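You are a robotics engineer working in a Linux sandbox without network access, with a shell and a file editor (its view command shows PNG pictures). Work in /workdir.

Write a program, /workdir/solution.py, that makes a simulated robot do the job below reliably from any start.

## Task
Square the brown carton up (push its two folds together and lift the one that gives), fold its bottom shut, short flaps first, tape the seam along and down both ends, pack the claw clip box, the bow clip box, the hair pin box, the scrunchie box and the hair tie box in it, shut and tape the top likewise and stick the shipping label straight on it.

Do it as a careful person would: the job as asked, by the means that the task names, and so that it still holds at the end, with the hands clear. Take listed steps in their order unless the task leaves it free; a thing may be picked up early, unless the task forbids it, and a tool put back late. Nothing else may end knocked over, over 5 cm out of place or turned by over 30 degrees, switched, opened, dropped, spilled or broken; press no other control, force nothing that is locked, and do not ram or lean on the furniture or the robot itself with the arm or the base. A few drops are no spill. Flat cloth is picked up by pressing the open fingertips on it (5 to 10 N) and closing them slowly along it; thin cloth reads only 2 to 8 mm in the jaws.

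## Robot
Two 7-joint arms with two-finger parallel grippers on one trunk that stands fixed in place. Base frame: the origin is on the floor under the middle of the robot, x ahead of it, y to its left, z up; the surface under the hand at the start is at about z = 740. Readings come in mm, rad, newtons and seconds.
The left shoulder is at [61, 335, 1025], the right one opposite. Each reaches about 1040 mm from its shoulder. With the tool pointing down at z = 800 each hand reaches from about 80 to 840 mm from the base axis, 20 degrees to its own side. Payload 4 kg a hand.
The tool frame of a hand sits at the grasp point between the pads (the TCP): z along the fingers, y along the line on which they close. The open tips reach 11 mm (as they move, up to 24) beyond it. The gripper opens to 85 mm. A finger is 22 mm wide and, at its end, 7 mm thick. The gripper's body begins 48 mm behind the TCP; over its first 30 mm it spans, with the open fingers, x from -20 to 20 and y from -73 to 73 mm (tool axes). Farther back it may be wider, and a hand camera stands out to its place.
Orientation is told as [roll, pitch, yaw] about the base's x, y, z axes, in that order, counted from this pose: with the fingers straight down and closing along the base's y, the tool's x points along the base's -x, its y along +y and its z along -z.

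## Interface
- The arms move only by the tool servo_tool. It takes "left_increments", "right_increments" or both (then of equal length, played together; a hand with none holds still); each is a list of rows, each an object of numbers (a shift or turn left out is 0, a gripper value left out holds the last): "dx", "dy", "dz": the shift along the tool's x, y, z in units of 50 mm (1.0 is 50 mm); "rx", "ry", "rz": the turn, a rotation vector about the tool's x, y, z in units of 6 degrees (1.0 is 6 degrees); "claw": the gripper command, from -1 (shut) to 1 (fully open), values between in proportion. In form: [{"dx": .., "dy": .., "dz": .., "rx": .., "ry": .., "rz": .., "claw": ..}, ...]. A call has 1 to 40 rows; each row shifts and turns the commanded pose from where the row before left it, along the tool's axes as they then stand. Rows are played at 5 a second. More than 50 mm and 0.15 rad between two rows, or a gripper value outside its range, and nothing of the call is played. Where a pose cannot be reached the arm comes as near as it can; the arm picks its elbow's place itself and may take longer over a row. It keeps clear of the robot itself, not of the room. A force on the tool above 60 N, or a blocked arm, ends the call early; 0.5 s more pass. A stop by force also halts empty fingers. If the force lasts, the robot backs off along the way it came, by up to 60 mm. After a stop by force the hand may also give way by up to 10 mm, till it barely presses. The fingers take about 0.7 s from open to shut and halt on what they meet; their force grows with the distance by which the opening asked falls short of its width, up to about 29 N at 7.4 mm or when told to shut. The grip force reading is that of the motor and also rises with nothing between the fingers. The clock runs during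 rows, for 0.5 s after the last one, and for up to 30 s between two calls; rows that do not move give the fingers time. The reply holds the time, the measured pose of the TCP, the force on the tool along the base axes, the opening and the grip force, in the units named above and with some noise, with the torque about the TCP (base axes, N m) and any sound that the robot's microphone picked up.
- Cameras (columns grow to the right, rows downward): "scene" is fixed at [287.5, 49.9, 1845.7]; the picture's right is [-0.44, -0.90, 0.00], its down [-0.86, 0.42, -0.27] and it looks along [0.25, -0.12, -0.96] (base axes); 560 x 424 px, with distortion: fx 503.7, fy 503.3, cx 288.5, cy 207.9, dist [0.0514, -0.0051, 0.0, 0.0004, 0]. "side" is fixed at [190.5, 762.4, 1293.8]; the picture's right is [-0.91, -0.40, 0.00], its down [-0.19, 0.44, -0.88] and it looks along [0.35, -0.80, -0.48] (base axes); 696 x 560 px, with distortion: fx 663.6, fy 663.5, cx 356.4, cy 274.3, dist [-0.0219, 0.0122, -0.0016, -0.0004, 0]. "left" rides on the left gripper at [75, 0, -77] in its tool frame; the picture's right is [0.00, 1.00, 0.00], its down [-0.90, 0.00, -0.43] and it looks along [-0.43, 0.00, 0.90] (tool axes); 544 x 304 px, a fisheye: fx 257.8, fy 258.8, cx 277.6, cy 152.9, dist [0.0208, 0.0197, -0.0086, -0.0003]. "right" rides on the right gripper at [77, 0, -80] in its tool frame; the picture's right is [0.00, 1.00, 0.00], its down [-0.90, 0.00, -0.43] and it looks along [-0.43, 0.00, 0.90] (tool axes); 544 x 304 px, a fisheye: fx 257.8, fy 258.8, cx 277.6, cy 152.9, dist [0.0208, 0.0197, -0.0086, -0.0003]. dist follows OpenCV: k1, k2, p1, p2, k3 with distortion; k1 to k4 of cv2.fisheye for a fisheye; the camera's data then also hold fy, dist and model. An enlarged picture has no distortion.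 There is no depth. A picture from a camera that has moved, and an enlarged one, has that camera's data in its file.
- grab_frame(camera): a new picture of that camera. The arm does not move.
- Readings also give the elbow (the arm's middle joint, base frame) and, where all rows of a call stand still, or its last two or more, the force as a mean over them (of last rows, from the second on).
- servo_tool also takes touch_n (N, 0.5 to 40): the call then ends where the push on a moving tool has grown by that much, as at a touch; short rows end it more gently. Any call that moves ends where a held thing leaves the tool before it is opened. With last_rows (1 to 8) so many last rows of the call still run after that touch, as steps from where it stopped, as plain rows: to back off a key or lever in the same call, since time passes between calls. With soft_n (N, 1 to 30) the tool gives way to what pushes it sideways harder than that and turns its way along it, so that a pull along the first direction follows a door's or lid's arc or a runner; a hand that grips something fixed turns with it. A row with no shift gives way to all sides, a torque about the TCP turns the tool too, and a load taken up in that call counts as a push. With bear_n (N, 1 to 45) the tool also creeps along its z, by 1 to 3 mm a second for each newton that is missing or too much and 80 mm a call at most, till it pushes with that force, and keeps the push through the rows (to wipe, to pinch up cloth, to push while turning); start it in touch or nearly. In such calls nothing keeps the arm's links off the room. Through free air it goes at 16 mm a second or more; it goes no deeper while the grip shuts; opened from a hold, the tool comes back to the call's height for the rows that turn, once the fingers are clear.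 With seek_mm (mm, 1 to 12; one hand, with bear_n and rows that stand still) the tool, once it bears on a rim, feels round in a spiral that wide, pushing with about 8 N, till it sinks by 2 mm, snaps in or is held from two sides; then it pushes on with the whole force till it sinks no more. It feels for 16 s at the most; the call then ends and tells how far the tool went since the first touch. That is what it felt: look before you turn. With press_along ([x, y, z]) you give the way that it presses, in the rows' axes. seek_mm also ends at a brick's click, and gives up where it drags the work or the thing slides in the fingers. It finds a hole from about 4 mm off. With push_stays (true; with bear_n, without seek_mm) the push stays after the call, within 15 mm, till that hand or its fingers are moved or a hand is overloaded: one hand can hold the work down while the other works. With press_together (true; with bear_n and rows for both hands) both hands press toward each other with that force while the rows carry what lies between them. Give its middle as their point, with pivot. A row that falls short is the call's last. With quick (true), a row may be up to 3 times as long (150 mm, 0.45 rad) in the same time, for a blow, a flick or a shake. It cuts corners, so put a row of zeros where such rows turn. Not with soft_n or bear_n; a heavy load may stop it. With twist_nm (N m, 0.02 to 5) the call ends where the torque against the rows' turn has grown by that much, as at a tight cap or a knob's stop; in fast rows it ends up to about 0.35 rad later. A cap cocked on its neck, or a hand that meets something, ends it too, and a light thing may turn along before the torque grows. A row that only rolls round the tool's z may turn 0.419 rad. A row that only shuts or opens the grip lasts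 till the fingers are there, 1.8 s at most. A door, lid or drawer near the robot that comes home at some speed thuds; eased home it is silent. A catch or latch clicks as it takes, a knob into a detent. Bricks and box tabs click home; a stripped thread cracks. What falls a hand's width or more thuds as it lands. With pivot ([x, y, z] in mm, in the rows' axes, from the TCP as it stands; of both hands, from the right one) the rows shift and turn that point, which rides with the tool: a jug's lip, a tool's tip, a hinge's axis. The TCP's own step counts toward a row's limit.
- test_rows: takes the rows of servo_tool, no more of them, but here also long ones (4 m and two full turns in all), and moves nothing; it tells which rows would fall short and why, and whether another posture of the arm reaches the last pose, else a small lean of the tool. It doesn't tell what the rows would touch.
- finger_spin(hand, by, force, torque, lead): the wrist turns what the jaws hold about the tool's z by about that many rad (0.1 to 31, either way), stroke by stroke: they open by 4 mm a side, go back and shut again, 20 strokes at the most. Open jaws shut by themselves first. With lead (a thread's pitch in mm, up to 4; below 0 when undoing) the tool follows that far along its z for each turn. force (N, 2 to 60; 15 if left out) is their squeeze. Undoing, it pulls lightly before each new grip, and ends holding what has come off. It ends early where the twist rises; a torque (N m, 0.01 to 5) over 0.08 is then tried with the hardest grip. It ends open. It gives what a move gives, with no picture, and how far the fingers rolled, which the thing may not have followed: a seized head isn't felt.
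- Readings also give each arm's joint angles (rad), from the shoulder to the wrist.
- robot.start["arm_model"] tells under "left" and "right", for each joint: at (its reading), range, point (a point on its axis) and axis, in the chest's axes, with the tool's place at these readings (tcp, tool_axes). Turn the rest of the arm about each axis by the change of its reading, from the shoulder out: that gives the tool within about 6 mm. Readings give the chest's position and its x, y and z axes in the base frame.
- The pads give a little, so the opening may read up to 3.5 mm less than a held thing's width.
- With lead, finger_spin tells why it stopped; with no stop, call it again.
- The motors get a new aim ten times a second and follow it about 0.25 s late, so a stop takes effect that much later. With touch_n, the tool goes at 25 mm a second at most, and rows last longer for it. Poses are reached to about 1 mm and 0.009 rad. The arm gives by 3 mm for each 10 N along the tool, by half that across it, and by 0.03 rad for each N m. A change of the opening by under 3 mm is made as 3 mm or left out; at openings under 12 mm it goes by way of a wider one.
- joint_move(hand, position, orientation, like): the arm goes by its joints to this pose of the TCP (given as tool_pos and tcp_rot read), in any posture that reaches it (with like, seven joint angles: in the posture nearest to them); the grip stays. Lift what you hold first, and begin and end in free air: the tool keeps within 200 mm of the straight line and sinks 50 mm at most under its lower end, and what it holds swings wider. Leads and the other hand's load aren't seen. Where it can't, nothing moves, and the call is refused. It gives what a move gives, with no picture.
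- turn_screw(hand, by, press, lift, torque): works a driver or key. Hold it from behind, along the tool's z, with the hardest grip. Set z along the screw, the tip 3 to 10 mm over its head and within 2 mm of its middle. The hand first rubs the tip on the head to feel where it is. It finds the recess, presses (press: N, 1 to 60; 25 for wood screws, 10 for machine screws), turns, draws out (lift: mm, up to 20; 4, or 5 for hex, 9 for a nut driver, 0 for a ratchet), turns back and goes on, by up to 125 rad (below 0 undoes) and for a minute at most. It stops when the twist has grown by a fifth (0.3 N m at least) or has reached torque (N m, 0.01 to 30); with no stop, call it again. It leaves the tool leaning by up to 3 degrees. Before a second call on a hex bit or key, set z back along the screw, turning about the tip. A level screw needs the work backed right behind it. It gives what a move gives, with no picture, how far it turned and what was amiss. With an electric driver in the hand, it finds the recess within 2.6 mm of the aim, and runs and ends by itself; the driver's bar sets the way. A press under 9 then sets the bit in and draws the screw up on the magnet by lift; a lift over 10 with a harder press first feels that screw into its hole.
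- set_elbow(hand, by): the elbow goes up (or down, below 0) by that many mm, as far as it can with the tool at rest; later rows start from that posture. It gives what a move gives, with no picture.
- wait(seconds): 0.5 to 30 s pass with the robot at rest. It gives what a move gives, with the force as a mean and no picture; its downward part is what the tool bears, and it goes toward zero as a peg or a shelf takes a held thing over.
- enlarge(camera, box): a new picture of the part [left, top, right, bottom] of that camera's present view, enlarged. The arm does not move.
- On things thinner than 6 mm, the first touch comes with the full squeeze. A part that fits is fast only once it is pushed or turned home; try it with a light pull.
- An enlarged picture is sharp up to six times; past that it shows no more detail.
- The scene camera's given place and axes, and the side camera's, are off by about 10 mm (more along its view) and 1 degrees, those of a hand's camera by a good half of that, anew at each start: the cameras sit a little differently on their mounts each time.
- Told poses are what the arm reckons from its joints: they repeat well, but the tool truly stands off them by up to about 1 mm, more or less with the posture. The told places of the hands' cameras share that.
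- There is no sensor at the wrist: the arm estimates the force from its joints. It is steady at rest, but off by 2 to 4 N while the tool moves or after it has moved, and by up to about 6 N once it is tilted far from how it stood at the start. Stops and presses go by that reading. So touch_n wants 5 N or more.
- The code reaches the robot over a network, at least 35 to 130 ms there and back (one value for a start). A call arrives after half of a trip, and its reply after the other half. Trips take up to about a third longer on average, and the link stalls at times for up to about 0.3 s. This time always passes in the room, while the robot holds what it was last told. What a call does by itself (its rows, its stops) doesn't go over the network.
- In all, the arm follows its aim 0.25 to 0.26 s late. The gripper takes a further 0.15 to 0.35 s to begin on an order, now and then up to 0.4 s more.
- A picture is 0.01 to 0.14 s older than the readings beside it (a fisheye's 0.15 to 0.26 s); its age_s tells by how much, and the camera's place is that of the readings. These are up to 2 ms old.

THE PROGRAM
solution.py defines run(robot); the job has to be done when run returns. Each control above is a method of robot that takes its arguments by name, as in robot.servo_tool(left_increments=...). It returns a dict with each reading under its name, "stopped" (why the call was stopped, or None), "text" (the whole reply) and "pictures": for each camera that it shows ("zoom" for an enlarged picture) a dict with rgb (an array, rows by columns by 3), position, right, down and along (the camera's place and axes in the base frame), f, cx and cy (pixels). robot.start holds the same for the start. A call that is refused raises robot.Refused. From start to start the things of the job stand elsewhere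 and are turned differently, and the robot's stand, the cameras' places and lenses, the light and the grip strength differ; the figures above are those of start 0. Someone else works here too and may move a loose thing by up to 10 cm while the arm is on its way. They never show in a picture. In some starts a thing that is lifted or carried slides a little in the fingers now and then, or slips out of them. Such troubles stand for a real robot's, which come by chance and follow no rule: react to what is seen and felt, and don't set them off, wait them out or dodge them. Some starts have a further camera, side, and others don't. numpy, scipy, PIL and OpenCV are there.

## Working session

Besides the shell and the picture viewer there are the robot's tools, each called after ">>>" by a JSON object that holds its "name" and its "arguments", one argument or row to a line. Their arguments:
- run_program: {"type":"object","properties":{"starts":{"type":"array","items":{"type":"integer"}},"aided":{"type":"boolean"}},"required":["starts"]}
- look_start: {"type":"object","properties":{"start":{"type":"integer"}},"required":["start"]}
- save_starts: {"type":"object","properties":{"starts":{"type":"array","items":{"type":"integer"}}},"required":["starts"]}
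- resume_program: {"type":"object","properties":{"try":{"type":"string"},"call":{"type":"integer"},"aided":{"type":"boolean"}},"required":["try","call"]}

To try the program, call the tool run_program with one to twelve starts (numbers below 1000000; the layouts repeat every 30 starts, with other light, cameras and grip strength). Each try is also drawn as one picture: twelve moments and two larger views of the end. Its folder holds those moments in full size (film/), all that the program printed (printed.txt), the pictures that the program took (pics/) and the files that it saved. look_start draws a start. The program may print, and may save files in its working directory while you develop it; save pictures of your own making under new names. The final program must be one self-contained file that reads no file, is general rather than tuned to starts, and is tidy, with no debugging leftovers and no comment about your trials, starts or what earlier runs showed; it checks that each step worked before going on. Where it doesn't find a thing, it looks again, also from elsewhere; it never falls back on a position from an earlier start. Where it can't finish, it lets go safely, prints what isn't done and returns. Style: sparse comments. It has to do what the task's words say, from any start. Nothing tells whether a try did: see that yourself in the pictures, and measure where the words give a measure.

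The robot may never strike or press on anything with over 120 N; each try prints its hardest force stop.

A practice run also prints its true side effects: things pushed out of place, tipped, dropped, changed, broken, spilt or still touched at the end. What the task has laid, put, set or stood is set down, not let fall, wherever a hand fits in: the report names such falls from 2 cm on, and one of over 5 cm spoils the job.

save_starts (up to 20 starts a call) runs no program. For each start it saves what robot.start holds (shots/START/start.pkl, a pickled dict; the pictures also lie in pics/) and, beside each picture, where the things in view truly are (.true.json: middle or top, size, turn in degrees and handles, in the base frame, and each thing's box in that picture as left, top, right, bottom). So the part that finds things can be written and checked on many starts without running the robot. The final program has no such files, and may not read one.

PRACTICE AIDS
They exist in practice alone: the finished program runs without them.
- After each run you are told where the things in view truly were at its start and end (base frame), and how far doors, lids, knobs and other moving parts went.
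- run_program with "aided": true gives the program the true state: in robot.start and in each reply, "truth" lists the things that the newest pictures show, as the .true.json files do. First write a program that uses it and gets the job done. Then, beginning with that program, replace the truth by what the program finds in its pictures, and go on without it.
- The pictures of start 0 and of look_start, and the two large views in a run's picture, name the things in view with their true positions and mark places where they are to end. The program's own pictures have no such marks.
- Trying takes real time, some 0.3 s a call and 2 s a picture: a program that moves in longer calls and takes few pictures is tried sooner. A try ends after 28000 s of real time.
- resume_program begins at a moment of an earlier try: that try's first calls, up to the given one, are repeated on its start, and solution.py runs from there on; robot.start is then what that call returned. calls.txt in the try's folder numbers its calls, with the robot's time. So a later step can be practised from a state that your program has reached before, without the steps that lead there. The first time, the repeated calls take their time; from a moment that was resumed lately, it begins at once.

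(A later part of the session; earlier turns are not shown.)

```bash
cd /workdir && cat src/job.py
```

```text
class Job(Eyes):
    def __init__(self, robot):
        super().__init__(robot)
        self.spot = self.seam = self.gun_home = self.gun_rest = self.way_back = self.pinch = None
        self.gun_taken = self.tape_laid = self.label_laid = False

    def attempt(self, step, *args):
        for again in range(7):
            try:
                if again:
                    self.let_go()
                step(*args)
                return True
            except Exception as trouble:
                print(f'{step.__name__}: {trouble}')
        return False

    def let_go(self):
        """Sets down what the hands hold and takes them clear."""
        self.carrying.clear()
        self.wait(1)
        if self.gun_taken and self.gap('left') < 10:
            self.gun_taken, self.arm['left'].load = False, NO_LOAD
        if self.way_back:
            self.put_box_back()
        for h in HANDS*2:
            with suppress(Failed):
                self.withdraw_gun() if h == 'left' and self.gun_taken else self.withdraw(h)
        if self.gun_taken:
            self.park('right')
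            self.put_gun_back()
        with suppress(Failed):
            self.park('right', 85)
        self.park('left', None if self.pinch else 85)
        self.park('right', 85)

    def withdraw(self, h):
        p, R = self.aim[h] = self.pose(h)
        if p[2] < 950:
            if h == 'right' or not self.pinch:
                self.grip(h, min(85, self.gap(h)+12))
            self.go(h, (p-40*R[:, 2]+10*Z, R), step=10)
            self.nudge(h, Z*max(0, 980-self.aim[h][0][2]), step=25)

    # Squaring up

    def make_room(self):
        """Slides the flat carton until it lies across the robot's front and the hands fit at its folds and flaps."""
        rim = V(*[(a, b, 5) for a in np.linspace(-FLAT/2, FLAT/2, 13) for b in np.linspace(-118, 118, 9)
                  if abs(a) == FLAT/2 or abs(b) == 118])
        fingers = V(*[(side*(FLAT/2+a), b, z) for side in (1, -1) for a, z in ((23, 5), (30, 30), (38, 55)) for b in (-z/2-9, 0, z/2+9)])
        balls = [balls_at(at_folds(-FLAT/2*X, X, (side, 0), 0, -7), Arm.HAND)[0] for side in (1, -1)]
        wrist = V((-73, -325, 440), (-33, -325, 440))
        steps = np.arange(-96, 97, 6)
        moves = V(*[(x, y, yaw) for x in steps for y in steps for yaw in range(-102, -77, 4)])

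        def room(points, shifts, yaws):
            return self.room.distance(placed(points, middle+shifts, yaws), ('table', 'carton')).min(1)

        def room_at_folds(shifts, yaws):
            hands = [self.room.distance(placed(B[:, :3], middle+shifts, yaws), ('table', 'carton'))-B[:, 3] for B in balls]
            return np.min([room(fingers, shifts, yaws), room(wrist, shifts, yaws)-45, np.max([free.min(1) for free in hands], 0)], 0)

        for need in (3, 1, -1, -4, -7):
            middle, u = self.place, self.axis
            yaw = bearing(u)
            if abs(yaw+90) < 15 and room_at_folds(0*Z[None], V(yaw))[0] > need and middle[0] > self.room.edge+110:
                return middle-FLAT/2*u, u
            shifts, yaws = moves*(1, 1, 0), moves[:, 2]
            margin = np.minimum.reduce([room_at_folds(shifts, yaws)-8, room(rim, shifts, yaws)-3,
                                        room(rim, shifts/2, (yaws+yaw)/2)+5, middle[0]+shifts[:, 0]-self.room.edge-125])
            far_right = np.maximum(0, -120-middle[1]-shifts[:, 1])
            best = np.argmax(20*np.minimum(margin, 0)+np.minimum(margin, 20)-.2*norm(shifts)-np.abs(yaws+90)-far_right)
            press = [at_tip(middle+z*Z, frame(-Z, across(u)), 80) for z in (150, 20, 3)]
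            goal = at_tip(middle+shifts[best]+3*Z, frame(-Z, across(heading(yaws[best]))), 80)
            self.park('left')
            self.stage('right', press+[goal], 80)
            self.confirm_carton('right')
            self.go('right', press[1])
            self.go('right', press[2], step=4)
            self.go('right', goal, step=5, angle=2)
            self.place, self.axis = middle+shifts[best], heading(yaws[best])
            self.nudge('right', 150*Z, step=25)
            self.see_carton()
        raise Failed('no room beside the folds')

    def push_folds(self):
        fold, u = self.make_room()

        def opening(stance, slide):
            angles = [*range(28, 50, 2), *range(50, 93, 3), *range(88, 46, -4)]
            slid = np.maximum.accumulate(np.interp(angles, (42, 80), (0, slide)))
            path = [at_folds(fold+s*u, u, stance, a, np.interp(a, (26, 50), (14, 2))) for a, s in zip(angles, slid)]
            away = [shift(path[-1][0], 5*Z-12*u), shift(path[-1][1], 40*u-8*Z)]
            return path+[away, lifted(away, 110)]

        def route(i, stance):
            return [pair[i] for pair in [at_folds(fold, u, stance, 0, -7, z) for z in (130, 0)]+opening(stance, slide)]

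        def both_at(*how):
            return [at_folds(fold, u, stance, *how)[i] for i, stance in enumerate(stances)]

        def span():
            return norm(np.subtract(*[p+R[:, 2]*tip_reach(0) for p, R in map(self.pose, HANDS)]))

        slide = first_good(range(0, 111, 10), lambda s: self.hand_room([p[0] for p in opening((1, 0), s)[15:-2]]), 3)
        stances = [first_good(STANCES, lambda s: self.ease(h, route(i, s)), 15) for i, h in enumerate(HANDS)]
        pairs = list(zip(route(0, stances[0]), route(1, stances[1])))
        self.stage_both(pairs, 0)
        self.confirm_carton(*HANDS)
        self.both(both_at(0, -7, 18))
        if self.both(both_at(0, -7, 1.5), step=4, touch_n=12):
            raise Failed('a finger met something beside the fold')
        for height, press in ((-1.2, 26), (0, 30), (-2, 31)):
            self.both(both_at(0, -7, height), both_at(0, 9, height), both_at(6, 9, height), both_at(6, press, height), step=3)
            flat = span()
            self.both(*[both_at(a, np.interp(a, (14, 26), (press, 14)), height) for a in range(7, 27)])
            if span() < flat-4:
                break
            self.both(both_at(10, 9, height), both_at(0, 5, height), step=5)
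        else:
            raise Failed('the folds do not give')
        self.place, self.shear = fold+(slide+165)*u, 38
        self.both(*pairs[2:-2])
        self.both(pairs[-2], step=8)
        self.both(pairs[-1])

    def set_creases(self):
        """Bends the walls past square and holds them there, since card springs back."""
        u, v, angle = self.axis, across(self.axis), self.shear
        fold = self.place-(105+75*np.cos(angle*DEG))*u

        def pressing(aside):
            R = lean(turn(Z, aside) @ v, Z, 52)
            return [touching(fold+105*u-out*v+z*Z, Z, R, 60) for out, z in ((135, 130), (135, 30), (108, 12), (108, -1.5))]

        def pushing(stance):
            path = [at_right_wall(fold, u, a, stance) for a in (*np.arange(max(26, angle-14), 130, 4), 131)]
            return [shift(path[0], 15*u+120*Z), shift(path[0], 15*u)]+path

        stance = first_good(STANCES, lambda s: self.ease('right', pushing(s)), 15)
        push = pushing(stance)
        self.park('right')
        with self.kept_free(np.concatenate(balls_at(push, Arm.WRIST))):
            hold = first_good(map(pressing, (0, 10, -10)), lambda route: self.ease('left', route, alone=False), 10)
            self.stage('left', hold, 60)
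        self.go('left', *hold[1:3], step=25)
        self.go('left', hold[3], step=4)
        self.stage('right', push, 0)
        self.confirm_carton('right')
        self.go('right', push[1], step=25)
        self.place, self.shear = fold+108*u, 88
        self.go('right', *push[2:])
        self.wait(20)
        self.go('right', *[at_right_wall(fold, u, a, stance) for a in range(128, 60, -5)])
        self.nudge('right', 20*u, step=8)
        self.nudge('right', 130*Z)
        self.note_carton()
        self.park('right')
        self.go('left', hold[2], step=6)
        self.go('left', hold[1], hold[0])

    def square_up(self):
        for _ in range(6):
            self.see_carton()
            if self.shear > 84:
                return
            if self.shear < 18:
                self.push_folds()
            else:
                self.set_creases()
        raise Failed('the carton does not stay square')

    # Turning

    def roominess(self, h, poses, spots, yaws, skip=(), load=NO_LOAD):
        """For each spot and yaw of the carton, the margin that wrist and hand keep in poses given in its axes."""
        balls = np.r_[Arm.WRIST, Arm.HAND, load]
        P = placed(balls_at(poses, balls)[..., :3], spots, yaws)
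        reach = norm(P[:, :, 0]-self.arm[h].shoulder)
        free = self.room.distance(P, ('table', 'carton', *skip))-balls[:, 3]+15*(np.arange(len(balls)) > 1)
        return np.minimum.reduce([free.min((1, 2)), reach.min(1)-250, 720-reach.max(1)])

    def work_place(self):
        """The spot and the heading of the seam that leave most room for all the work."""
        x, y, yaws = V(*[(x, y, a) for x in range(400, 581, 10) for y in range(-160, 101, 10) for a in range(36, 61, 4)]).T
        spots, here = np.c_[x, y, 0*x], TABLE*Z
        around = V(*[(x, y, TABLE+12) for x in np.linspace(-130, 130, 7) for y in np.linspace(-145, 145, 7) if np.hypot(x, y) < 165])
        margins = [self.room.distance(spots[:, None]+around, ('table', 'carton')).min(1)+20, x-self.room.edge-95, y-self.room.wall-490]
        tops = TOP_UPSIDE_DOWN, TOP_UPRIGHT
        margins += [self.roominess('left', taping(here, X, top, SAGGED, *TAPE_PASS), spots, yaws, ('gun',), gun_balls(SAGGED)) for top in tops]
        flaps = [pair for top in tops for a in (-18, 45, 95) for pair in (at_short_flaps(here, X, top, a), at_long_flaps(here, X, top, a, 62))]
        for i, h in enumerate(HANDS):
            rolling = sum(turning((here, -Y, 180), (here, -Y, 270), h, 45, 35, 180), [])
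            margins += [self.roominess(h, [pair[i] for pair in flaps], spots, yaws), self.roominess(h, rolling[::3], spots, 0*yaws)]
        cost = np.exp(-np.array(margins)/15).sum(0)+1e-4*norm(spots-V(490, -50, 0))
        return spots[cost.argmin()]+here, heading(yaws[cost.argmin()])

    def turn_carton(self, place, axis, roll):
        """Takes the carton between both hands by its end walls."""
        start, end = (self.place, self.axis, self.roll), (place, axis, roll)
        if roll == self.roll:
            options = [(tilt, slope, 0) for slope in (60, 70, 45) for tilt in (15, -25, 0, 35)]
        else:
            options = [(tilt, slope, 180) for slope in (27, 35, 20, 45) for tilt in (45, 35, 57)]
        routes = [turning(start, end, h, *first_good(options, lambda o: self.ease(h, sum(turning(start, end, h, *o), []))))
                  for h in HANDS]
        come, carry, leave = [list(zip(*part)) for part in zip(*routes)]
        self.stage_both(come+carry+leave, 56)
        self.confirm_carton(*HANDS)
        self.both(come[1])
        self.both(come[2], step=10)
        self.both(carry[0], step=3)
        if roll != self.roll:
            self.flaps = OPEN
        self.place, self.axis, self.roll = end
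        self.both(*carry[1:-1], step=12)
        self.both(carry[-1], step=3)
        self.both(leave[0], step=3)
        self.both(leave[1], step=12)
        self.both(leave[2])

    def turn_to(self, roll):
        self.spot, self.seam = self.work_place()
        for _ in range(7):
            self.see_carton()
            if self.roll >= roll:
                return
            ready = abs(wrap(bearing(self.axis)+90)) < 18 and norm(self.place-self.spot) < 70
            self.turn_carton(self.spot, -Y, self.roll+90*ready)
        raise Failed('the carton does not turn over')

    def line_up(self):
        """Looks at the carton and sets it right if it is off its place."""
        for _ in range(3):
            self.see_carton()
            if abs(wrap(bearing(-self.axis)-bearing(self.seam))) < 6 and norm(self.place-self.spot) < 22:
                return
            self.turn_carton(self.spot, -self.seam, self.roll)
        raise Failed('the carton does not stay in its place')

    # Flaps

    def bend_flaps(self, paths, seconds):
        """Both hands bend two opposite flaps at once, so that the carton stays where it is, and crease them."""

        def outline(path):
            return [lifted(path[0], 45), *path[::5], path[-1], path[len(path)//2], lifted(path[len(path)//2], 70)]

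        path = first_good(paths, lambda p: self.ease_both(outline(p)), 15)
        self.stage_both(outline(path), 0)
        self.confirm_carton(*HANDS)
        self.both(path[0], step=12)
        self.both(*path[1:], touch_n=25)
        self.wait(seconds)
        reached = np.argmin([norm(left[0]-self.aim['left'][0]) for left, _ in path])
        self.both(*path[reached:min(reached-1, len(path)//2):-2] or path[:1])
        self.both(lifted([self.aim[h] for h in HANDS], 70), step=15)

    def fold_short_flaps(self):
        """Creased this far, they spring back no higher than level."""
        self.line_up()
        if self.flaps[2:].max() > 12:
            self.spread_long_flaps()
        where = self.place, -self.axis, self.top()
        self.bend_flaps([[at_short_flaps(*where, a) for a in range(-18, 153, 5)]], 12)
        self.flaps = np.r_[90, 90, self.flaps[2:]]
        self.see_carton()
        if self.flaps[:2].min() < 60:
            raise Failed('a short flap does not stay folded')

    def fold_long_flaps(self):
        self.line_up()
        where, start = (self.place, -self.axis, self.top()), round(self.flaps[2:].min())
        self.bend_flaps([[at_long_flaps(*where, start-30, slope, max(0, -.7*start))]+[at_long_flaps(*where, a, slope) for a in range(start-30, 96, 4)]
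                         for slope in (55, 62)], 6)
        self.flaps = V(90, 90, 50, 50)
        self.see_carton()
        if self.flaps[2:].min() < 38:
            raise Failed('a long flap does not stay folded')

    def spread_long_flaps(self):
        self.line_up()
        where, start = (self.place, -self.axis, self.top()), round(self.flaps[2:].max())
        self.bend_flaps([[in_long_flaps(*where, a) for a in range(-12-max(start, 0), 61, 4)]], 2)
        self.flaps = np.r_[self.flaps[:2], -30, -30]
        self.see_carton()
        if self.flaps[2:].max() > -15:
            raise Failed('a long flap does not stay open')

    def hold_seam(self):
        where = self.place, -self.axis, self.top()
        seams = [on_seam(*where, *way) for way in ((60, 0), (50, 0), (60, 6), (55, 12))]
        gun_way = [self.aim['left']]+taping(*where, self.in_hand, TAPE_START[::2], TAPE_FIRST_END[3::3])
        with self.kept_free(self.sweep('left', self.joints('left'), gun_way)):
            route = first_good([[shift(s, 80*Z), s, beside_seam(*where)] for s in seams], lambda r: self.ease('right', r, alone=False), 13)
            self.stage('right', route, 50)
        self.confirm_carton('right')
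        self.go('right', shift(route[1], 60*Z))
        self.go('right', shift(route[1], -7*Z), step=4)
        self.flaps = OPEN+90
        self.note_carton()

    # Taping

    def right_gun(self, gun):
        on_edge = gun[1][2, 2] > -.7
        ways = [(off_its_edge if on_edge else off_its_back)(gun, self.gun_home, side, about) for about in (0, 180) for side in (1, -1)]
        come, pivot, carry = first_good(ways, lambda way: self.ease('left', sum(way, []), ('gun',)), 15)
        self.stage('left', come+pivot+carry, 85 if on_edge else 55, ('gun',))
        if self.go('left', come[1], step=8, touch_n=12):
            raise Failed('the hand met something on its way to the gun')
        self.grip('left', 0 if on_edge else 20.5)
        self.go('left', *pivot, step=5)
        self.grip('left', 0)
        self.note_gun(*self.gun_home)
        self.go('left', *carry[:-1], step=8, angle=3)
        self.grip('left', 85 if on_edge else 55)
        self.go('left', carry[-1], step=8)

    def take_gun(self):
        """Lifted in a light grip, the gun tips until its handle bears on the hand, and then sits firmly."""
        for _ in range(3):
            gun = self.see_gun()
            if gun[1][2, 2] > .7:
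                break
            self.right_gun(gun)
        else:
            raise Failed('the gun does not lie right side up')

        def route(slant):
            pick = holding(*gun, gun_grip(slant, 183.5))
            return [shift(pick, 110*Z), pick, shift(pick, 190*np.sin((38-slant)*DEG)*Z), shift(pick, 190*Z)]

        slant = first_good((20, 16, 12, 8, 4), lambda s: self.ease('left', route(s), ('gun',)), 15)
        above, pick, tipped, high = route(slant)
        self.stage('left', [above, pick, high], 55, ('gun',))
        self.go('left', shift(pick, 45*Z))
        self.confirm('tape gun', gun[0], fit_gun([self.view('left')], gun))
        if self.go('left', pick, step=8, touch_n=12):
            raise Failed('the hand met something on its way to the gun')
        self.grip('left', 20.5)
        if not 19 < self.gap('left') < 27:
            raise Failed('the handle is not between the fingers')
        if self.gun_home is None:
            self.gun_home, self.gun_rest = gun, shift(pick, -4*gun[1][:, 0])
        self.gun_taken, self.in_hand = True, SAGGED
        self.room.drop('gun')
        self.note_grip()
        self.go('left', tipped, step=4)
        self.grip('left', 0)
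        self.carrying.add('left')
        self.go('left', high, step=15)

    def withdraw_gun(self):
        self.aim['left'] = self.pose('left')
        roller = held(self.aim['left'], self.in_hand)[0]
        if roller[2] < self.top()+40 and norm((roller-self.place)[:2]) < 200:
            if roller[2] < self.top()+5:
                self.nudge('left', 20*self.axis*np.sign((roller-self.place) @ self.axis)-20*across(self.axis), step=6)
            self.nudge('left', Z*(self.top()+60-roller[2])-60*across(self.axis), step=12)

    def put_gun_back(self):
        self.stage('left', [shift(self.gun_rest, 190*Z), self.gun_rest], None, ('gun', 'leaflet'))
        self.go('left', shift(self.gun_rest, 120*Z), step=20)
        self.go('left', shift(self.gun_rest, Z), step=6)
        self.carrying.discard('left')
        self.grip('left', 50)
        self.gun_taken, self.arm['left'].load = False, NO_LOAD
        self.note_gun(*self.gun_home)
        self.nudge('left', 40*Z, step=10)
        self.nudge('left', 150*Z)

    def return_gun(self):
        if not self.gun_taken:
            self.take_gun()
        self.park('right')
        self.put_gun_back()
        (roller, axes), (home, home_axes) = self.see_gun(), self.gun_home
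        if norm(roller-home) > 30 or norm(rotvec(axes.T @ home_axes)) > 10*DEG:
            raise Failed('the gun does not lie where it lay')
        self.gun_home = None

    def run_tape(self):
        where = self.place, -self.axis, self.top()

        def poses(*stretches):
            return taping(*where, self.in_hand, *stretches)

        self.stage('left', [before_taping(*where, self.in_hand)]+poses(*TAPE_PASS), None, ('carton', 'gun'), True)
        self.see_grip()
        self.hold_seam()
        self.see_grip()
        self.go('left', *poses(TAPE_START), step=15)
        self.heard = ''
        self.go('left', *poses(TAPE_FIRST_END), step=3.5)
        if 'rip' not in self.heard:
            raise Failed('the tape did not take')
        self.in_hand = shift(self.in_hand, X*(2.5-self.lag('left')[2]))
        aside = beside_seam(*where)
        self.nudge('right', 25*Z, step=6)
        self.go('right', shift(aside, 25*Z), step=10, gap=0)
        self.go('right', shift(aside, -8*Z), step=4)
        self.go('left', *poses(TAPE_TOP), step=5)
        self.go('left', *poses(TAPE_FAR_END), step=3)
        for tilt in range(50, 17, -4):
            depth = np.interp(tilt, (18, 34), (-38, -51))
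            self.go('left', *poses([(107+(62-tilt)*.15, depth, tilt)]), step=4, angle=2)
            if 'snap' in self.heard:
                break
        else:
            raise Failed('the tape was not cut')
        self.tape_laid = True
        self.go('left', *poses([(150, depth, tilt)]), step=5)
        self.go('left', *poses(TAPE_LEAVE[1:]), step=20, angle=5)
        self.nudge('right', 30*Z, step=10)
        self.nudge('right', 90*Z+30*across(self.axis))

    def tape_seam(self):
        if not self.tape_laid:
            self.line_up()
            self.park('right')
            self.take_gun()
            self.run_tape()
        if self.gun_home is not None:
            self.return_gun()
        taped, self.tape_laid = self.seam_is_taped(), False
        if not taped:
            raise Failed('the tape does not run along the seam and down both ends')

    # Packing

    def pack(self, name, aside, floor, lengthwise=False):
        """Sets a box down aside from the carton's middle, at the height floor."""
        self.park('left')
        if self.is_packed(name):
            return
        if norm(self.place-self.spot) > 30:
            self.line_up()
            self.park('left')
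        box = self.see_box(name)
        middle, along = box[0], level(box[1][:, 0])
        length, width, height = BOXES[name]
        span, hold = (length if lengthwise else width), min(height-8, 17)
        inward = -np.sign(aside)*across(-self.axis)
        outward = middle-at_height(self.arm['right'].shoulder, middle[2])
        tilt = turn(across(outward), -np.interp(norm(outward), (660, 740), (0, 9)))

        def route(x):
            R = tilt @ lean(-x, Z, 85)
            pick = at_tip(middle+(height/2-hold)*Z, R, span)
            slope = 90+np.arcsin(R[:, 2] @ x)/DEG
            rest = at_tip(at_height(self.place-abs(aside)*inward, floor+height-hold), lean(-inward, Z, slope), span)
            above = shift(pick, -90*R[:, 2])
            high = at_height(above[0]-unit(outward)*np.interp(norm(outward), (600, 740), (0, 70)), 970), R
            return [above, pick, above, high, (at_height(rest[0], 970), rest[1]), rest]

        x = across(along) if lengthwise else along
        _, pick, above, high, over, rest = path = self.choose('right', [route(x), route(-x)], ('carton', 'tray'))
        self.stage('right', path, span+11, ('carton', 'tray'))
        self.go('right', shift(pick, -(hold+12)*pick[1][:, 2]))
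        self.confirm(name, middle, fit_box([self.view('right')], name, box))
        if self.go('right', pick, step=5, touch_n=12):
            raise Failed(f'the hand met something on its way to the {name}')
        self.grip('right', span-5)
        if abs(self.gap('right')-span+1) > 3:
            raise Failed(f'the {name} is not between the fingers')
        self.way_back = name, span, [high, above, pick]
        self.carrying.add('right')
        self.nudge('right', 30*Z, step=8)
        self.go('right', above, high, over, step=25)
        self.confirm_carton('right')
        self.go('right', rest, step=5, touch_n=12)
        self.carrying.clear()
        self.way_back = None
        self.grip('right', span+8)
        self.nudge('right', -25*rest[1][:, 2], step=6)
        self.go('right', over, step=20)
        if not self.is_packed(name):
            raise Failed(f'the {name} is not in the carton')

    def put_box_back(self):
        (name, span, (high, above, pick)), self.way_back = self.way_back, None
        here = self.aim['right'] = self.pose('right')
        if self.gap('right') < span-3.5:
            self.boxes[name] = here[0]
            return
        if norm((here[0]-pick[0])[:2]) > 40:
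            self.go('right', (at_height(here[0], high[0][2]), here[1]), high, above, step=25)
        self.go('right', pick, step=5, touch_n=12)

    # Labelling

    def take_label(self):
        """Peels the label off, held in a way that lets the arm lay it too."""
        self.see_carton()
        label = self.see_label()

        def ease(side, yaw):
            return min(self.ease('left', peeling(*label, side)), self.ease('left', laying(self.place, heading(yaw), label_pinch(side))))

        ways = [(side, yaw) for yaw in (bearing(-self.axis), 60, 70, 80, 90) for side in (35, 50, 65, 80)]
        side, yaw = first_good(ways, lambda way: ease(*way), 15)
        if yaw != ways[0][1]:
            self.turn_carton(self.place, -heading(yaw), 270)
            self.see_carton()
        _, before, pinch, peeled, high = path = peeling(*label, side)
        self.stage('left', path, 30)
        self.confirm('label', label[0], fit_label([self.view('left')], label))
        self.go('left', before)
        if self.go('left', pinch, step=8, touch_n=12):
            raise Failed('the hand met something on its way to the label')
        self.grip('left', 0)
        self.pinch = label_pinch(side)
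        self.go('left', peeled, step=4)
        self.go('left', high, step=20)

    def dab(self, along, height):
        return at_tip(label_place(self.place, -self.axis)-along*self.axis+height*Z, frame(-Z, -self.axis), 34)

    def lay_label(self):
        """The right hand presses the label's far end on before the left one lets go."""
        for _ in range(3):
            path = laying(self.place, -self.axis, self.pinch)[1:]
            self.stage('left', path)
            with self.kept_free(self.sweep('left', self.joints('left'), path, 7)):
                self.stage('right', [self.dab(70, 130), self.dab(38, 0), self.dab(22, 0)], 34, alone=True)
            believed, self.pinch = self.pinch, None
            self.pinch = self.see_pinch(believed)
            if norm(believed[0]-self.pinch[0]) < 6 and norm(rotvec(believed[1].T @ self.pinch[1])) < 3*DEG:
                break
            self.park('right')
        _, _, low, out, clear = laying(self.place, -self.axis, self.pinch)
        self.confirm_carton('right')
        self.go('left', low, step=5)
        self.go('right', self.dab(38, 60), self.dab(38, 15))
        self.go('right', self.dab(38, -4), step=4)
        self.pinch, self.label_laid = None, True
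        self.go('right', self.dab(38, 5), self.dab(22, 5), self.dab(22, -4), step=4)
        self.grip('left', 14)
        self.go('left', out, step=5)
        self.go('left', clear)
        self.go('right', self.dab(22, 12), step=4)

    def stick_label(self):
        if not self.label_laid:
            if not self.pinch:
                self.take_label()
            self.lay_label()
        self.park('left')
        self.stage('right', [self.dab(22, 60), self.dab(-40, 0), self.dab(41, 0)], 34)
        for along in (22, 5, -12, -27, -40, 41):
            self.go('right', self.dab(along, 12), step=12)
            self.go('right', self.dab(along, -4), self.dab(along, 12), step=4)
        self.go('right', self.dab(41, 90), step=20)
        self.see_carton()
        (_, axes), agree = fit_label(self.views, (label_place(self.place, -self.axis), frame(Z, -self.axis)))
        if agree < .7:
            raise Failed('the label is not on the carton')
        if abs(axes[:, 1] @ self.axis) > np.sin(5*DEG):
            print('The label sits askew.')

    def steps(self):
        return [('find the things', self.survey),
                ('square the carton up', self.square_up),
                ('turn it bottom up', self.turn_to, 90),
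                ('fold the short bottom flaps', self.fold_short_flaps),
                ('fold the long bottom flaps', self.fold_long_flaps),
                ('tape the bottom', self.tape_seam),
                ('stand it upright', self.turn_to, 270),
                ('spread the top flaps', self.spread_long_flaps),
                *[('pack the '+name, self.pack, name, *place) for name, place in PACKING.items()],
                ('fold the short top flaps', self.fold_short_flaps),
                ('fold the long top flaps', self.fold_long_flaps),
                ('tape the top', self.tape_seam),
                ('stick the label on', self.stick_label),
                ('clear the hands', self.let_go)]

    def work(self):
        steps = self.steps()
        while steps and self.attempt(*steps[0][1:]):
            steps.pop(0)
        if steps:
            self.pinch = None
            self.attempt(self.let_go)
            print('Not done:', ', '.join(step[0] for step in steps))


def run(robot):
    Job(robot).work()
```

```bash
cd /workdir && cat src/geo.py src/see.py
```

```text
LONG, SHORT, HIGH, FLAP, FLAT = 213.5, 153.5, 95., 73., 357.
TOP_UPSIDE_DOWN, TOP_UPRIGHT = TABLE+FLAP+HIGH+1, TABLE+HIGH
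GUN_AXIS, LABEL_HEIGHT, TRAY_FLOOR = TABLE+29, TABLE+75, TABLE+4
BOXES = {'claw clip box': V(85, 46, 34), 'bow clip box': V(80, 50, 26), 'hair pin box': V(70, 36, 20),
         'scrunchie box': V(54, 54, 34), 'hair tie box': V(75, 40, 28)}
# Two stacks in the middle, clear of the short flaps' swing: how far aside, at what height, and whether held by its length.
PACKING = {'claw clip box': (-27, TABLE+4), 'bow clip box': (-28, TABLE+38), 'hair pin box': (38, TABLE+7.5, True),
           'scrunchie box': (42, TABLE+27.5), 'hair tie box': (-4, TABLE+64)}


def lean(n, r, deg):
    """Fingers toward n, the hand standing back along r by deg, its camera on the outer side."""
    c, s = np.cos(deg*DEG), np.sin(deg*DEG)
    return frame(n*c-r*s, -n*s-r*c)


def touching(point, normal, R, gap=0.):
    """The pose in which the fingertips just meet a face."""
    return at_tip(point+normal*(10*abs(R[:, 0] @ normal)+(gap/2+6)*abs(R[:, 1] @ normal)), R, gap)


def on_flap(hinge, inward, angle, R, out=55):
    c, s = np.cos(angle*DEG), np.sin(angle*DEG)
    normal = Z*s-inward*c
    return touching(hinge+out*(Z*c+inward*s)+2*normal, normal, R)


def viewpoint(target, along, distance, up):
    """The tool pose whose camera looks at the target, with up at the picture's top."""
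    R = frame(along, up) @ turn(Y, 25.5)
    return target-unit(along)*distance-R @ V(76, 0, -78), R


def lifted(pair, height):
    return [shift(pose, height*Z) for pose in pair]


STANCES = [(side, outward) for outward in (0, 10, 20) for side in (1, -1)]


def beside_fold(u, side, outward):
    return turn(u, -outward) @ frame(-Z, side*across(u))


def at_folds(fold, u, stance, angle, press, height=0.):
    """Both hands on the flat carton's folds while the right one rises by angle.

    They start leaning outward, so that the edges of their tips push between the two layers.
    """
    v, upright = across(u), beside_fold(u, *stance)
    fold = fold+Z*stance[1]*.17
    diagonal = (210+147*np.cos(angle*DEG))*u+147*np.sin(angle*DEG)*Z
    back = np.interp(angle, (60, 90), (15, 38))
    over = turn(v, np.interp(angle, (24, 50, 90), (15, -12, -21)))
    left, right = turn(v, -back) @ upright, over @ upright
    depth = np.interp(angle, (24, 50), (1.5-height, 12))
    return [at_tip(fold+(press-7)*u+(7*np.sin(back*DEG)+np.interp(angle, (24, 50), (height, 1.2)))*Z, left),
            at_tip(fold+diagonal+5*Z+7*over @ u-press*unit(diagonal)+depth*right[:, 2], right)]


def at_right_wall(fold, u, angle, stance):
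    c, s = np.cos(angle*DEG), np.sin(angle*DEG)
    return at_tip(fold+(216+max(147*c, 127*c))*u+(127*s+3)*Z, beside_fold(u, *stance))


def turning(start, end, h, tilt, slope, side):
    """One hand's poses that come to an end wall, carry the carton from start to end, and leave it.

    Start and end hold a place, the long axis and a roll: 0 lying, 90 bottom up, 180 lying again, 270 upright.
    """
    (a, u, roll), (b, w, next_roll) = start, end

    def pose(k, half, raised=0.):
        rolled = (next_roll-roll)*k
        axis = turn(Z, wrap(bearing(w)-bearing(u))*k) @ u
        bottom = turn(axis, -roll-rolled) @ -across(axis)
        height = (HIGH/2+FLAP*(bottom[2] > 0))*abs(bottom[2])+(SHORT/2+1.75)*norm(bottom[:2])
        middle = at_height(a+(b-a)*k, TABLE+height+raised)-20*(next_roll == 270)*bottom
        n = axis if h == 'left' else -axis
        return touching(middle-n*half, -n, lean(n, turn(axis, tilt-rolled) @ Z, slope) @ turn(Z, side), 56)

    def over(k):
        return shift(pose(k, 150), Z*(1000-pose(k, 150)[0][2]))

    hold, lift = LONG/2-3.25, 1.5+7*(next_roll != roll)
    return ([over(0), pose(0, 135), pose(0, 118)],
            [pose(0, hold)]+[pose(k, hold, lift) for k in np.linspace(0, 1, 19)]+[pose(1, hold, -1)],
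            [pose(1, 113), pose(1, 135), over(1)])


def at_short_flaps(place, t, top, angle):
    return [on_flap(at_height(place, top-6)-n*LONG/2, n, angle, lean(n, Z, np.interp(angle, (20, 90), (92, 72)))) for n in (-t, t)]


def at_long_flaps(place, t, top, angle, slope, aside=0.):
    g, slope, out = across(t), np.interp(angle, (0, 80), (72, slope)), np.interp(angle, (30, 80), (55, 46))
    return [on_flap(at_height(place, top-2)-n*(SHORT/2+aside), n, angle, lean(n, Z, slope), out) for n in (-g, g)]


def in_long_flaps(place, t, top, angle):
    g = across(t)
    return [on_flap(at_height(place, top-2)+n*SHORT/2, n, angle, lean(-n, Z, 75), 58) for n in (g, -g)]


def on_seam(place, t, top, along, aside):
    return at_tip(at_height(place+along*t, top), turn(t, aside) @ frame(-Z, t), 50)


def beside_seam(place, t, top):
    g = across(t)
    return at_tip(at_height(place+10*t-58*g, top+4), turn(g, -15) @ frame(lean(g, Z, 55)[:, 2], t))


def gun_grip(slant, reach=181., depth=3.):
    """The tool's pose in the gun's axes, which stand at the roller: x from the handle, z along the roller."""
    return V(-reach, 30, depth), frame(X*np.sin(slant*DEG)-Z*np.cos(slant*DEG), X)


SAGGED = gun_grip(38, 194)


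def gun_balls(grip):
    """Balls that cover the gun, in the tool's axes."""
    balls = V((0, 0, 0, 28), (-108, 58, 0, 56), (-275, 30, 0, 25))
    return np.c_[(balls[:, :3]-grip[0]) @ grip[1], balls[:, 3]]


def holding(origin, axes, grip):
    return origin+axes @ grip[0], axes @ grip[1]


def held(pose, grip):
    axes = pose[1] @ grip[1].T
    return pose[0]-axes @ grip[0], axes


def off_its_edge(gun, home, side, about):
    """Takes a gun that stands on its edge by the roll, and sets it down leaning toward its proper side."""
    up = np.sign(gun[1][2, 1])
    grip = V(-110, 56+34*up, 0), frame(-up*Y, side*X)
    middle, axes = home[0]+home[1] @ V(-150, 30, 0), turn(Z, about) @ home[1] @ turn(X, 50*up)
    pick = holding(*gun, grip)
    rest = holding(at_height(middle-axes @ V(-150, 30, 0), TABLE+68-37*up), axes, grip)
    return [shift(pick, -110*pick[1][:, 2]), pick], [pick], [shift(pick, 130*Z), shift(rest, 130*Z), rest, shift(rest, -90*rest[1][:, 2])]


def off_its_back(gun, home, side, about):
    """Raises the end of the handle till the gun hangs from it, and lays the gun back on its other side."""

    def pose(where, rise, x, slant=0., lift=0.):
        along, nose = level(where[1][:, 0]), at_height(where[0]+30*where[1][:, 1], GUN_AXIS+lift)
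        nose[0] -= min(rise, 40)*np.interp(nose[0], (600, 740), (0, 2))
        return nose-262*turn(across(along), rise) @ along, turn(across(along), -slant) @ frame(-Z, x*along)

    first, last = pose(gun, 60, side, 0, 110), pose(home, 65, -side, 10, 90)
    halfway = (first[0]+last[0])/2, turn(Z, about) @ line(first, last, 2)[0][1]
    down = [pose(home, rise, -side, rise*.65) for rise in range(65, -1, -13)]
    return ([pose(gun, 0, side, 0, 110), pose(gun, 0, side)], [pose(gun, rise, side) for rise in range(20, 81, 20)],
            [first, halfway, last, shift(down[0], 90*Z), *down, shift(down[-1], 120*Z)])


def hanging(t, tilt):
    return frame(across(t), -(Z*np.cos(tilt*DEG)+t*np.sin(tilt*DEG)))


# Places of the roller: along the seam, above the top, and the gun's tilt.
TAPE_START = (-148, 0, 0), (-142, -42, 0), (-130, -42, 0)
TAPE_FIRST_END = (-109, -42, 0), (-110, -2, 0), (-116, 10, 0), (-112, 18, 0), (-100, 18, 0), (-100, 7.5, 0), (-68, 7.5, 0)
TAPE_TOP = (20, 7.5, 10), (95, 8, 40)
TAPE_FAR_END = (104, 8, 50), (112, 13, 52), (124, 8, 57), (126, -14, 62), (108, -16, 62), (108, -51, 62)
TAPE_LEAVE = (150, -50, 44), (155, 60, 25), (60, 70, 0)
TAPE_PASS = TAPE_START, TAPE_FIRST_END, TAPE_TOP, TAPE_FAR_END, TAPE_LEAVE


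def taping(place, t, top, grip, *stretches):
    return [holding(at_height(place+a*t, top+z), hanging(t, tilt), grip) for s in stretches for a, z, tilt in s]


def before_taping(place, t, top, grip):
    return holding(at_height(place-120*t+110*across(t), top+60), hanging(t, 0), grip)


def label_pinch(side):
    """The tool's pose in the label's axes (x toward its far end, z up), pointing side degrees to the right of x."""
    d = heading(-side)
    return at_tip(V(-33, min(side, 45)*12/45, 0), frame(d, across(d)))


def peeling(middle, axes, side):
    axes = frame(Z, axes[:, 0])
    pinch, along = holding(middle, axes, label_pinch(side)), axes[:, 0]
    before = shift(pinch, -60*pinch[1][:, 2])
    return [shift(before, 130*Z), before, pinch, shift(pinch, 50*(Z-along)), shift(pinch, 200*Z-70*along)]


def label_place(place, t):
    return at_height(place+37.5*across(t), TOP_UPRIGHT)


def laying(place, t, pinch):
    """The label is held sloping, so that its far end meets the carton first."""
    axes = turn(across(t), 25) @ frame(Z, t)
    low = holding(label_place(place, t)+22*Z-33*t+33*axes[:, 0], axes, pinch)
    out = shift(low, -35*low[1][:, 2])
    return [shift(low, 100*Z), shift(low, 45*Z), low, out, shift(out, 90*Z)]


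class Eyes(Bot):
    """Knows where the things are."""

    def __init__(self, robot):
        super().__init__(robot)
        self.mount, self.views = {}, []
        self.place, self.axis, self.roll, self.shear, self.flaps = None, -Y, 0, 2., OPEN
        self.seen_roll, self.in_hand = 0, SAGGED
        self.gun = self.label = self.tray = None
        self.boxes = {}

    def top(self):
        return TOP_UPSIDE_DOWN if self.roll == 90 else TOP_UPRIGHT

    def view(self, h):
        self.wait(.5)
        view = View(self.call('grab_frame', camera=h)['pictures'][h], self.pose(h), self.gap(h))
        if h in self.mount:
            view.settle(*self.mount[h])
        return view

    def look(self, h, target, along, distance, ups):
        other = HANDS[h == 'left']
        if norm((self.aim[other][0]-target)[:2]) < 330:
            self.park(other)
        self.stage(h, self.choose(h, [[viewpoint(target, along, distance, up)] for up in ups], ()), 85, ())
        return self.view(h)

    def find(self, name, h, search, target, distance, ups, along=-Z, middle=lambda found: found[0]):
        """Looks again, from elsewhere, until the thing is plainly seen near the picture's middle."""
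        self.views = []
        for k in range(6):
            with suppress(NoWay):
                self.views = [self.look(h, target, along, distance, ups[k:]+ups[:k])]+self.views[:2]
                found, agree = search(self.views)
                if agree > .6:
                    off, target = norm((middle(found)-target)[:2]), at_height(middle(found), target[2])
                    if agree > GOOD and off < 60:
                        return found
                else:
                    distance = 420
            along = .35*heading(100+140*k)-Z
        raise Failed(f'the {name} is not plainly seen')

    def confirm(self, name, place, fitted):
        found, agree = fitted
        if agree < .7 or norm((found[0]-place)[:2]) > 11:
            raise Failed(f'the {name} is not where it was')

    # The first look round

    def calibrate(self, h):
        side = 1 if h == 'left' else -1

        def look(target, tilt, distance, up):
            target = at_height(target+self.random.normal(0, 15, 3), TABLE)
            return self.look(h, target, tilt-Z, distance, [heading(side*(up+d)) for d in (0, 30, -30)])

        def settle(error, margin):
            for view in views:
                view.settle(error, wood, margin)

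        self.mount.pop(h, None)
        views = [look(V(x, side*y, 0), ahead*X, 430, up) for x, y, ahead, up in ((470, 240, 0, 90), (480, 280, 0, 0), (640, 140, .4, -20))]
        wood = wood_tint(views)
        settle(np.zeros(6), 25)
        carton = largest(views, TABLE, 'card')[1]
        self.room.put('leaflet', carton+400*X, 0, (400, 900, 265))
        views += [look(carton, tilt, distance, up) for tilt, distance, up in ((0*X, 260, 0), (-.2*side*Y, 310, -80), (.3*X, 420, -125))]
        settle(np.zeros(6), 25)
        x, agree = fit_mount(views)
        if agree < .9:
            raise Failed(f'the {h} camera does not show the flat carton plainly')
        settle(x[3:], 3)
        self.mount[h] = x[3:], wood
        self.place, self.axis = at_height(x, TABLE), heading(x[2])
        return views

    def survey(self):
        self.room.put('things', V(560, 0, 0), 0, (700, 1500, 110))
        self.room.put('leaflet', V(880, 0, 0), 0, (400, 900, 265))
        for _ in range(2):
            middles, radii = self.arm['right'].balls(self.joints('right')[None])
            self.room.wall = min(NEAREST_WALL, (middles[0, :, 1]-radii).min()-20)
            self.park('right', 85)
        views = self.calibrate('left')
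        self.park('left')
        views += self.calibrate('right')
        near, far = table_corners(views)
        on_table = [view.within(near, far) for view in views]
        found = {'leaflet': find_leaflet(on_table), 'label': best_fit(search_label(views)), 'gun': best_fit(search_gun(views))}
        for name, (_, agree) in found.items():
            if agree < .75:
                raise Failed(f'the {name} is not plainly seen')
        self.boxes = {name: largest(views, TABLE+30, name)[1] for name in BOXES}
        self.tray = find_tray(on_table)
        self.room.edge, self.room.wall = near[:2]
        self.room.drop('things')
        self.room.put('tray', *self.tray, (218, 212, 38))
        self.note_leaflet(*found['leaflet'][0])
        self.note_label(*found['label'][0])
        self.note_gun(*found['gun'][0])

    def note_leaflet(self, edge, axes):
        R = axes @ turn(X, -33)
        self.room.boxes['leaflet'] = edge+axes @ V(0, 87, 133)+60*R[:, 1], R, V(212, 60, 160)

    # The carton

    def note_carton(self):
        points = np.concatenate(carton_parts(0*Z, 0, self.roll, self.shear, self.flaps))-TABLE*Z
        low, high = points.min(0), points.max(0)
        middle = self.place+frame(Z, self.axis) @ (low+high)/2
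        self.room.put('carton', middle, bearing(self.axis), (*(high-low)[:2], high[2]))

    def see_carton(self, h='left'):
        def search(views):
            return best_fit(search_carton(views, self.place, self.axis, (self.roll, self.seen_roll), self.shear, self.flaps), .86)

        self.note_carton()
        u, v = self.axis, across(self.axis)
        if self.roll % 180:
            way = at_height(self.place, self.top()), 320, [v, -u, u, -v]
        elif self.shear < 15:
            way = self.place-30*v, 400, [v, -v, u, -u]
        else:
            way = self.place+50*Z, 380, [-v, u, -u, v], .55*v-Z
        self.place, self.axis, self.roll, self.shear, self.flaps = self.find('carton', h, search, *way)
        self.seen_roll = self.roll
        self.note_carton()

    def confirm_carton(self, *hands):
        views = [self.view(h) for h in hands]
        self.confirm('carton', self.place, fit_carton(views, self.place, self.axis, self.roll, self.shear, self.flaps))

    def seam_is_taped(self):
        self.see_carton()
        t, g, middle = -self.axis, across(self.axis), at_height(self.place, self.top())
        shows = [np.quantile(stands_out(self.views[0], middle+np.outer(range(-90, 91, 15), t), g), .2)]
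        for h, n in (('left', t), ('right', -t)):
            end = middle+LONG/2*n
            view = self.look(h, end-20*Z, -.83*n-Z, 220, [n, across(n), -across(n)])
            shows.append(stands_out(view, end-np.outer((20, 30), Z), g).min())
        return min(shows) > .17 and self.flaps[2:].min() > 75

    # The gun

    def note_gun(self, roller, axes):
        self.gun = roller, axes
        for part, middle, half in (('handle', V(-222, 30, 0), V(75, 13, 17)), ('roll', V(-104, 57, 0), V(52, 52, 29)),
                                   ('roller', V(-25, 10, 0), V(39, 24, 29))):
            self.room.boxes['gun '+part] = roller+axes @ middle, axes, half

    def note_grip(self):
        self.arm['left'].load = gun_balls(self.in_hand)

    def see_gun(self):
        def middle(pose):
            return pose[0]+pose[1] @ V(-150, 30, 0)

        self.note_gun(*self.find('tape gun', 'left', lambda views: best_fit(search_gun(views)),
                                 at_height(middle(self.gun), GUN_AXIS), 300, [-Y, Y, X], middle=middle))
        return self.gun

    def see_grip(self):
        view = self.view('left')
        (p, R), gun = view.pose, held(view.pose, self.in_hand)
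        (roller, axes), agree = fit_gun([view], gun, IN_FINGERS, gun[1], 'white')
        if agree < GOOD:
            raise Failed('the gun does not sit in the hand as it should')
        place = (p-roller) @ axes
        self.in_hand = gun_grip(np.arcsin(axes[:, 0] @ R[:, 2])/DEG, -place[0], place[2])
        self.note_grip()

    # The boxes and the label

    def floor_at(self, spot):
        middle, yaw = self.tray
        return TRAY_FLOOR if np.abs((spot-middle) @ turn(Z, yaw))[:2].max() < 100 else TABLE

    def see_box(self, name):
        pose = self.find(name, 'right', lambda views: best_fit(search_box(views, name, self.floor_at)),
                         at_height(self.boxes[name], TABLE+25), 250, [X, Y, -Y, -X])
        self.boxes[name] = pose[0]
        return pose

    def is_packed(self, name):
        self.see_carton('right')
        found = patches(chart(self.views[:1], TABLE+50, name) > .5)
        spots = [np.abs((middle-self.place) @ frame(Z, self.axis)) for area, middle, *_ in found if area > 700]
        return any(a < LONG/2 and b < SHORT/2 for a, b, _ in spots)

    def note_label(self, middle, axes):
        self.label = middle, axes
        self.room.put('feeder', middle+60*axes[:, 0], bearing(axes[:, 0]), (110, 100, 106))

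    def see_label(self):
        self.note_label(*self.find('label', 'left', lambda views: best_fit(search_label(views), .88), self.label[0], 240, [X, -Y, Y]))
        return self.label

    def see_pinch(self, pinch):
        """The right camera tells how the label sits in the left hand."""
        view, (p, R) = self.view('right'), self.pose('left')
        middle, axes = held((p, R), pinch)
        pivot = p+R[:, 2]*tip_reach(0)
        starts = [(pivot+T @ (middle-pivot), T @ axes) for T in (turn(axes[:, 2], angle) for angle in (0, 25, -25))]
        (middle, axes), agree = best_fit(fit_label([view], start, axes) for start in starts)
        if agree < .7:
            raise Failed('the label is not in the hand')
        return (p-middle) @ axes, axes.T @ R
```

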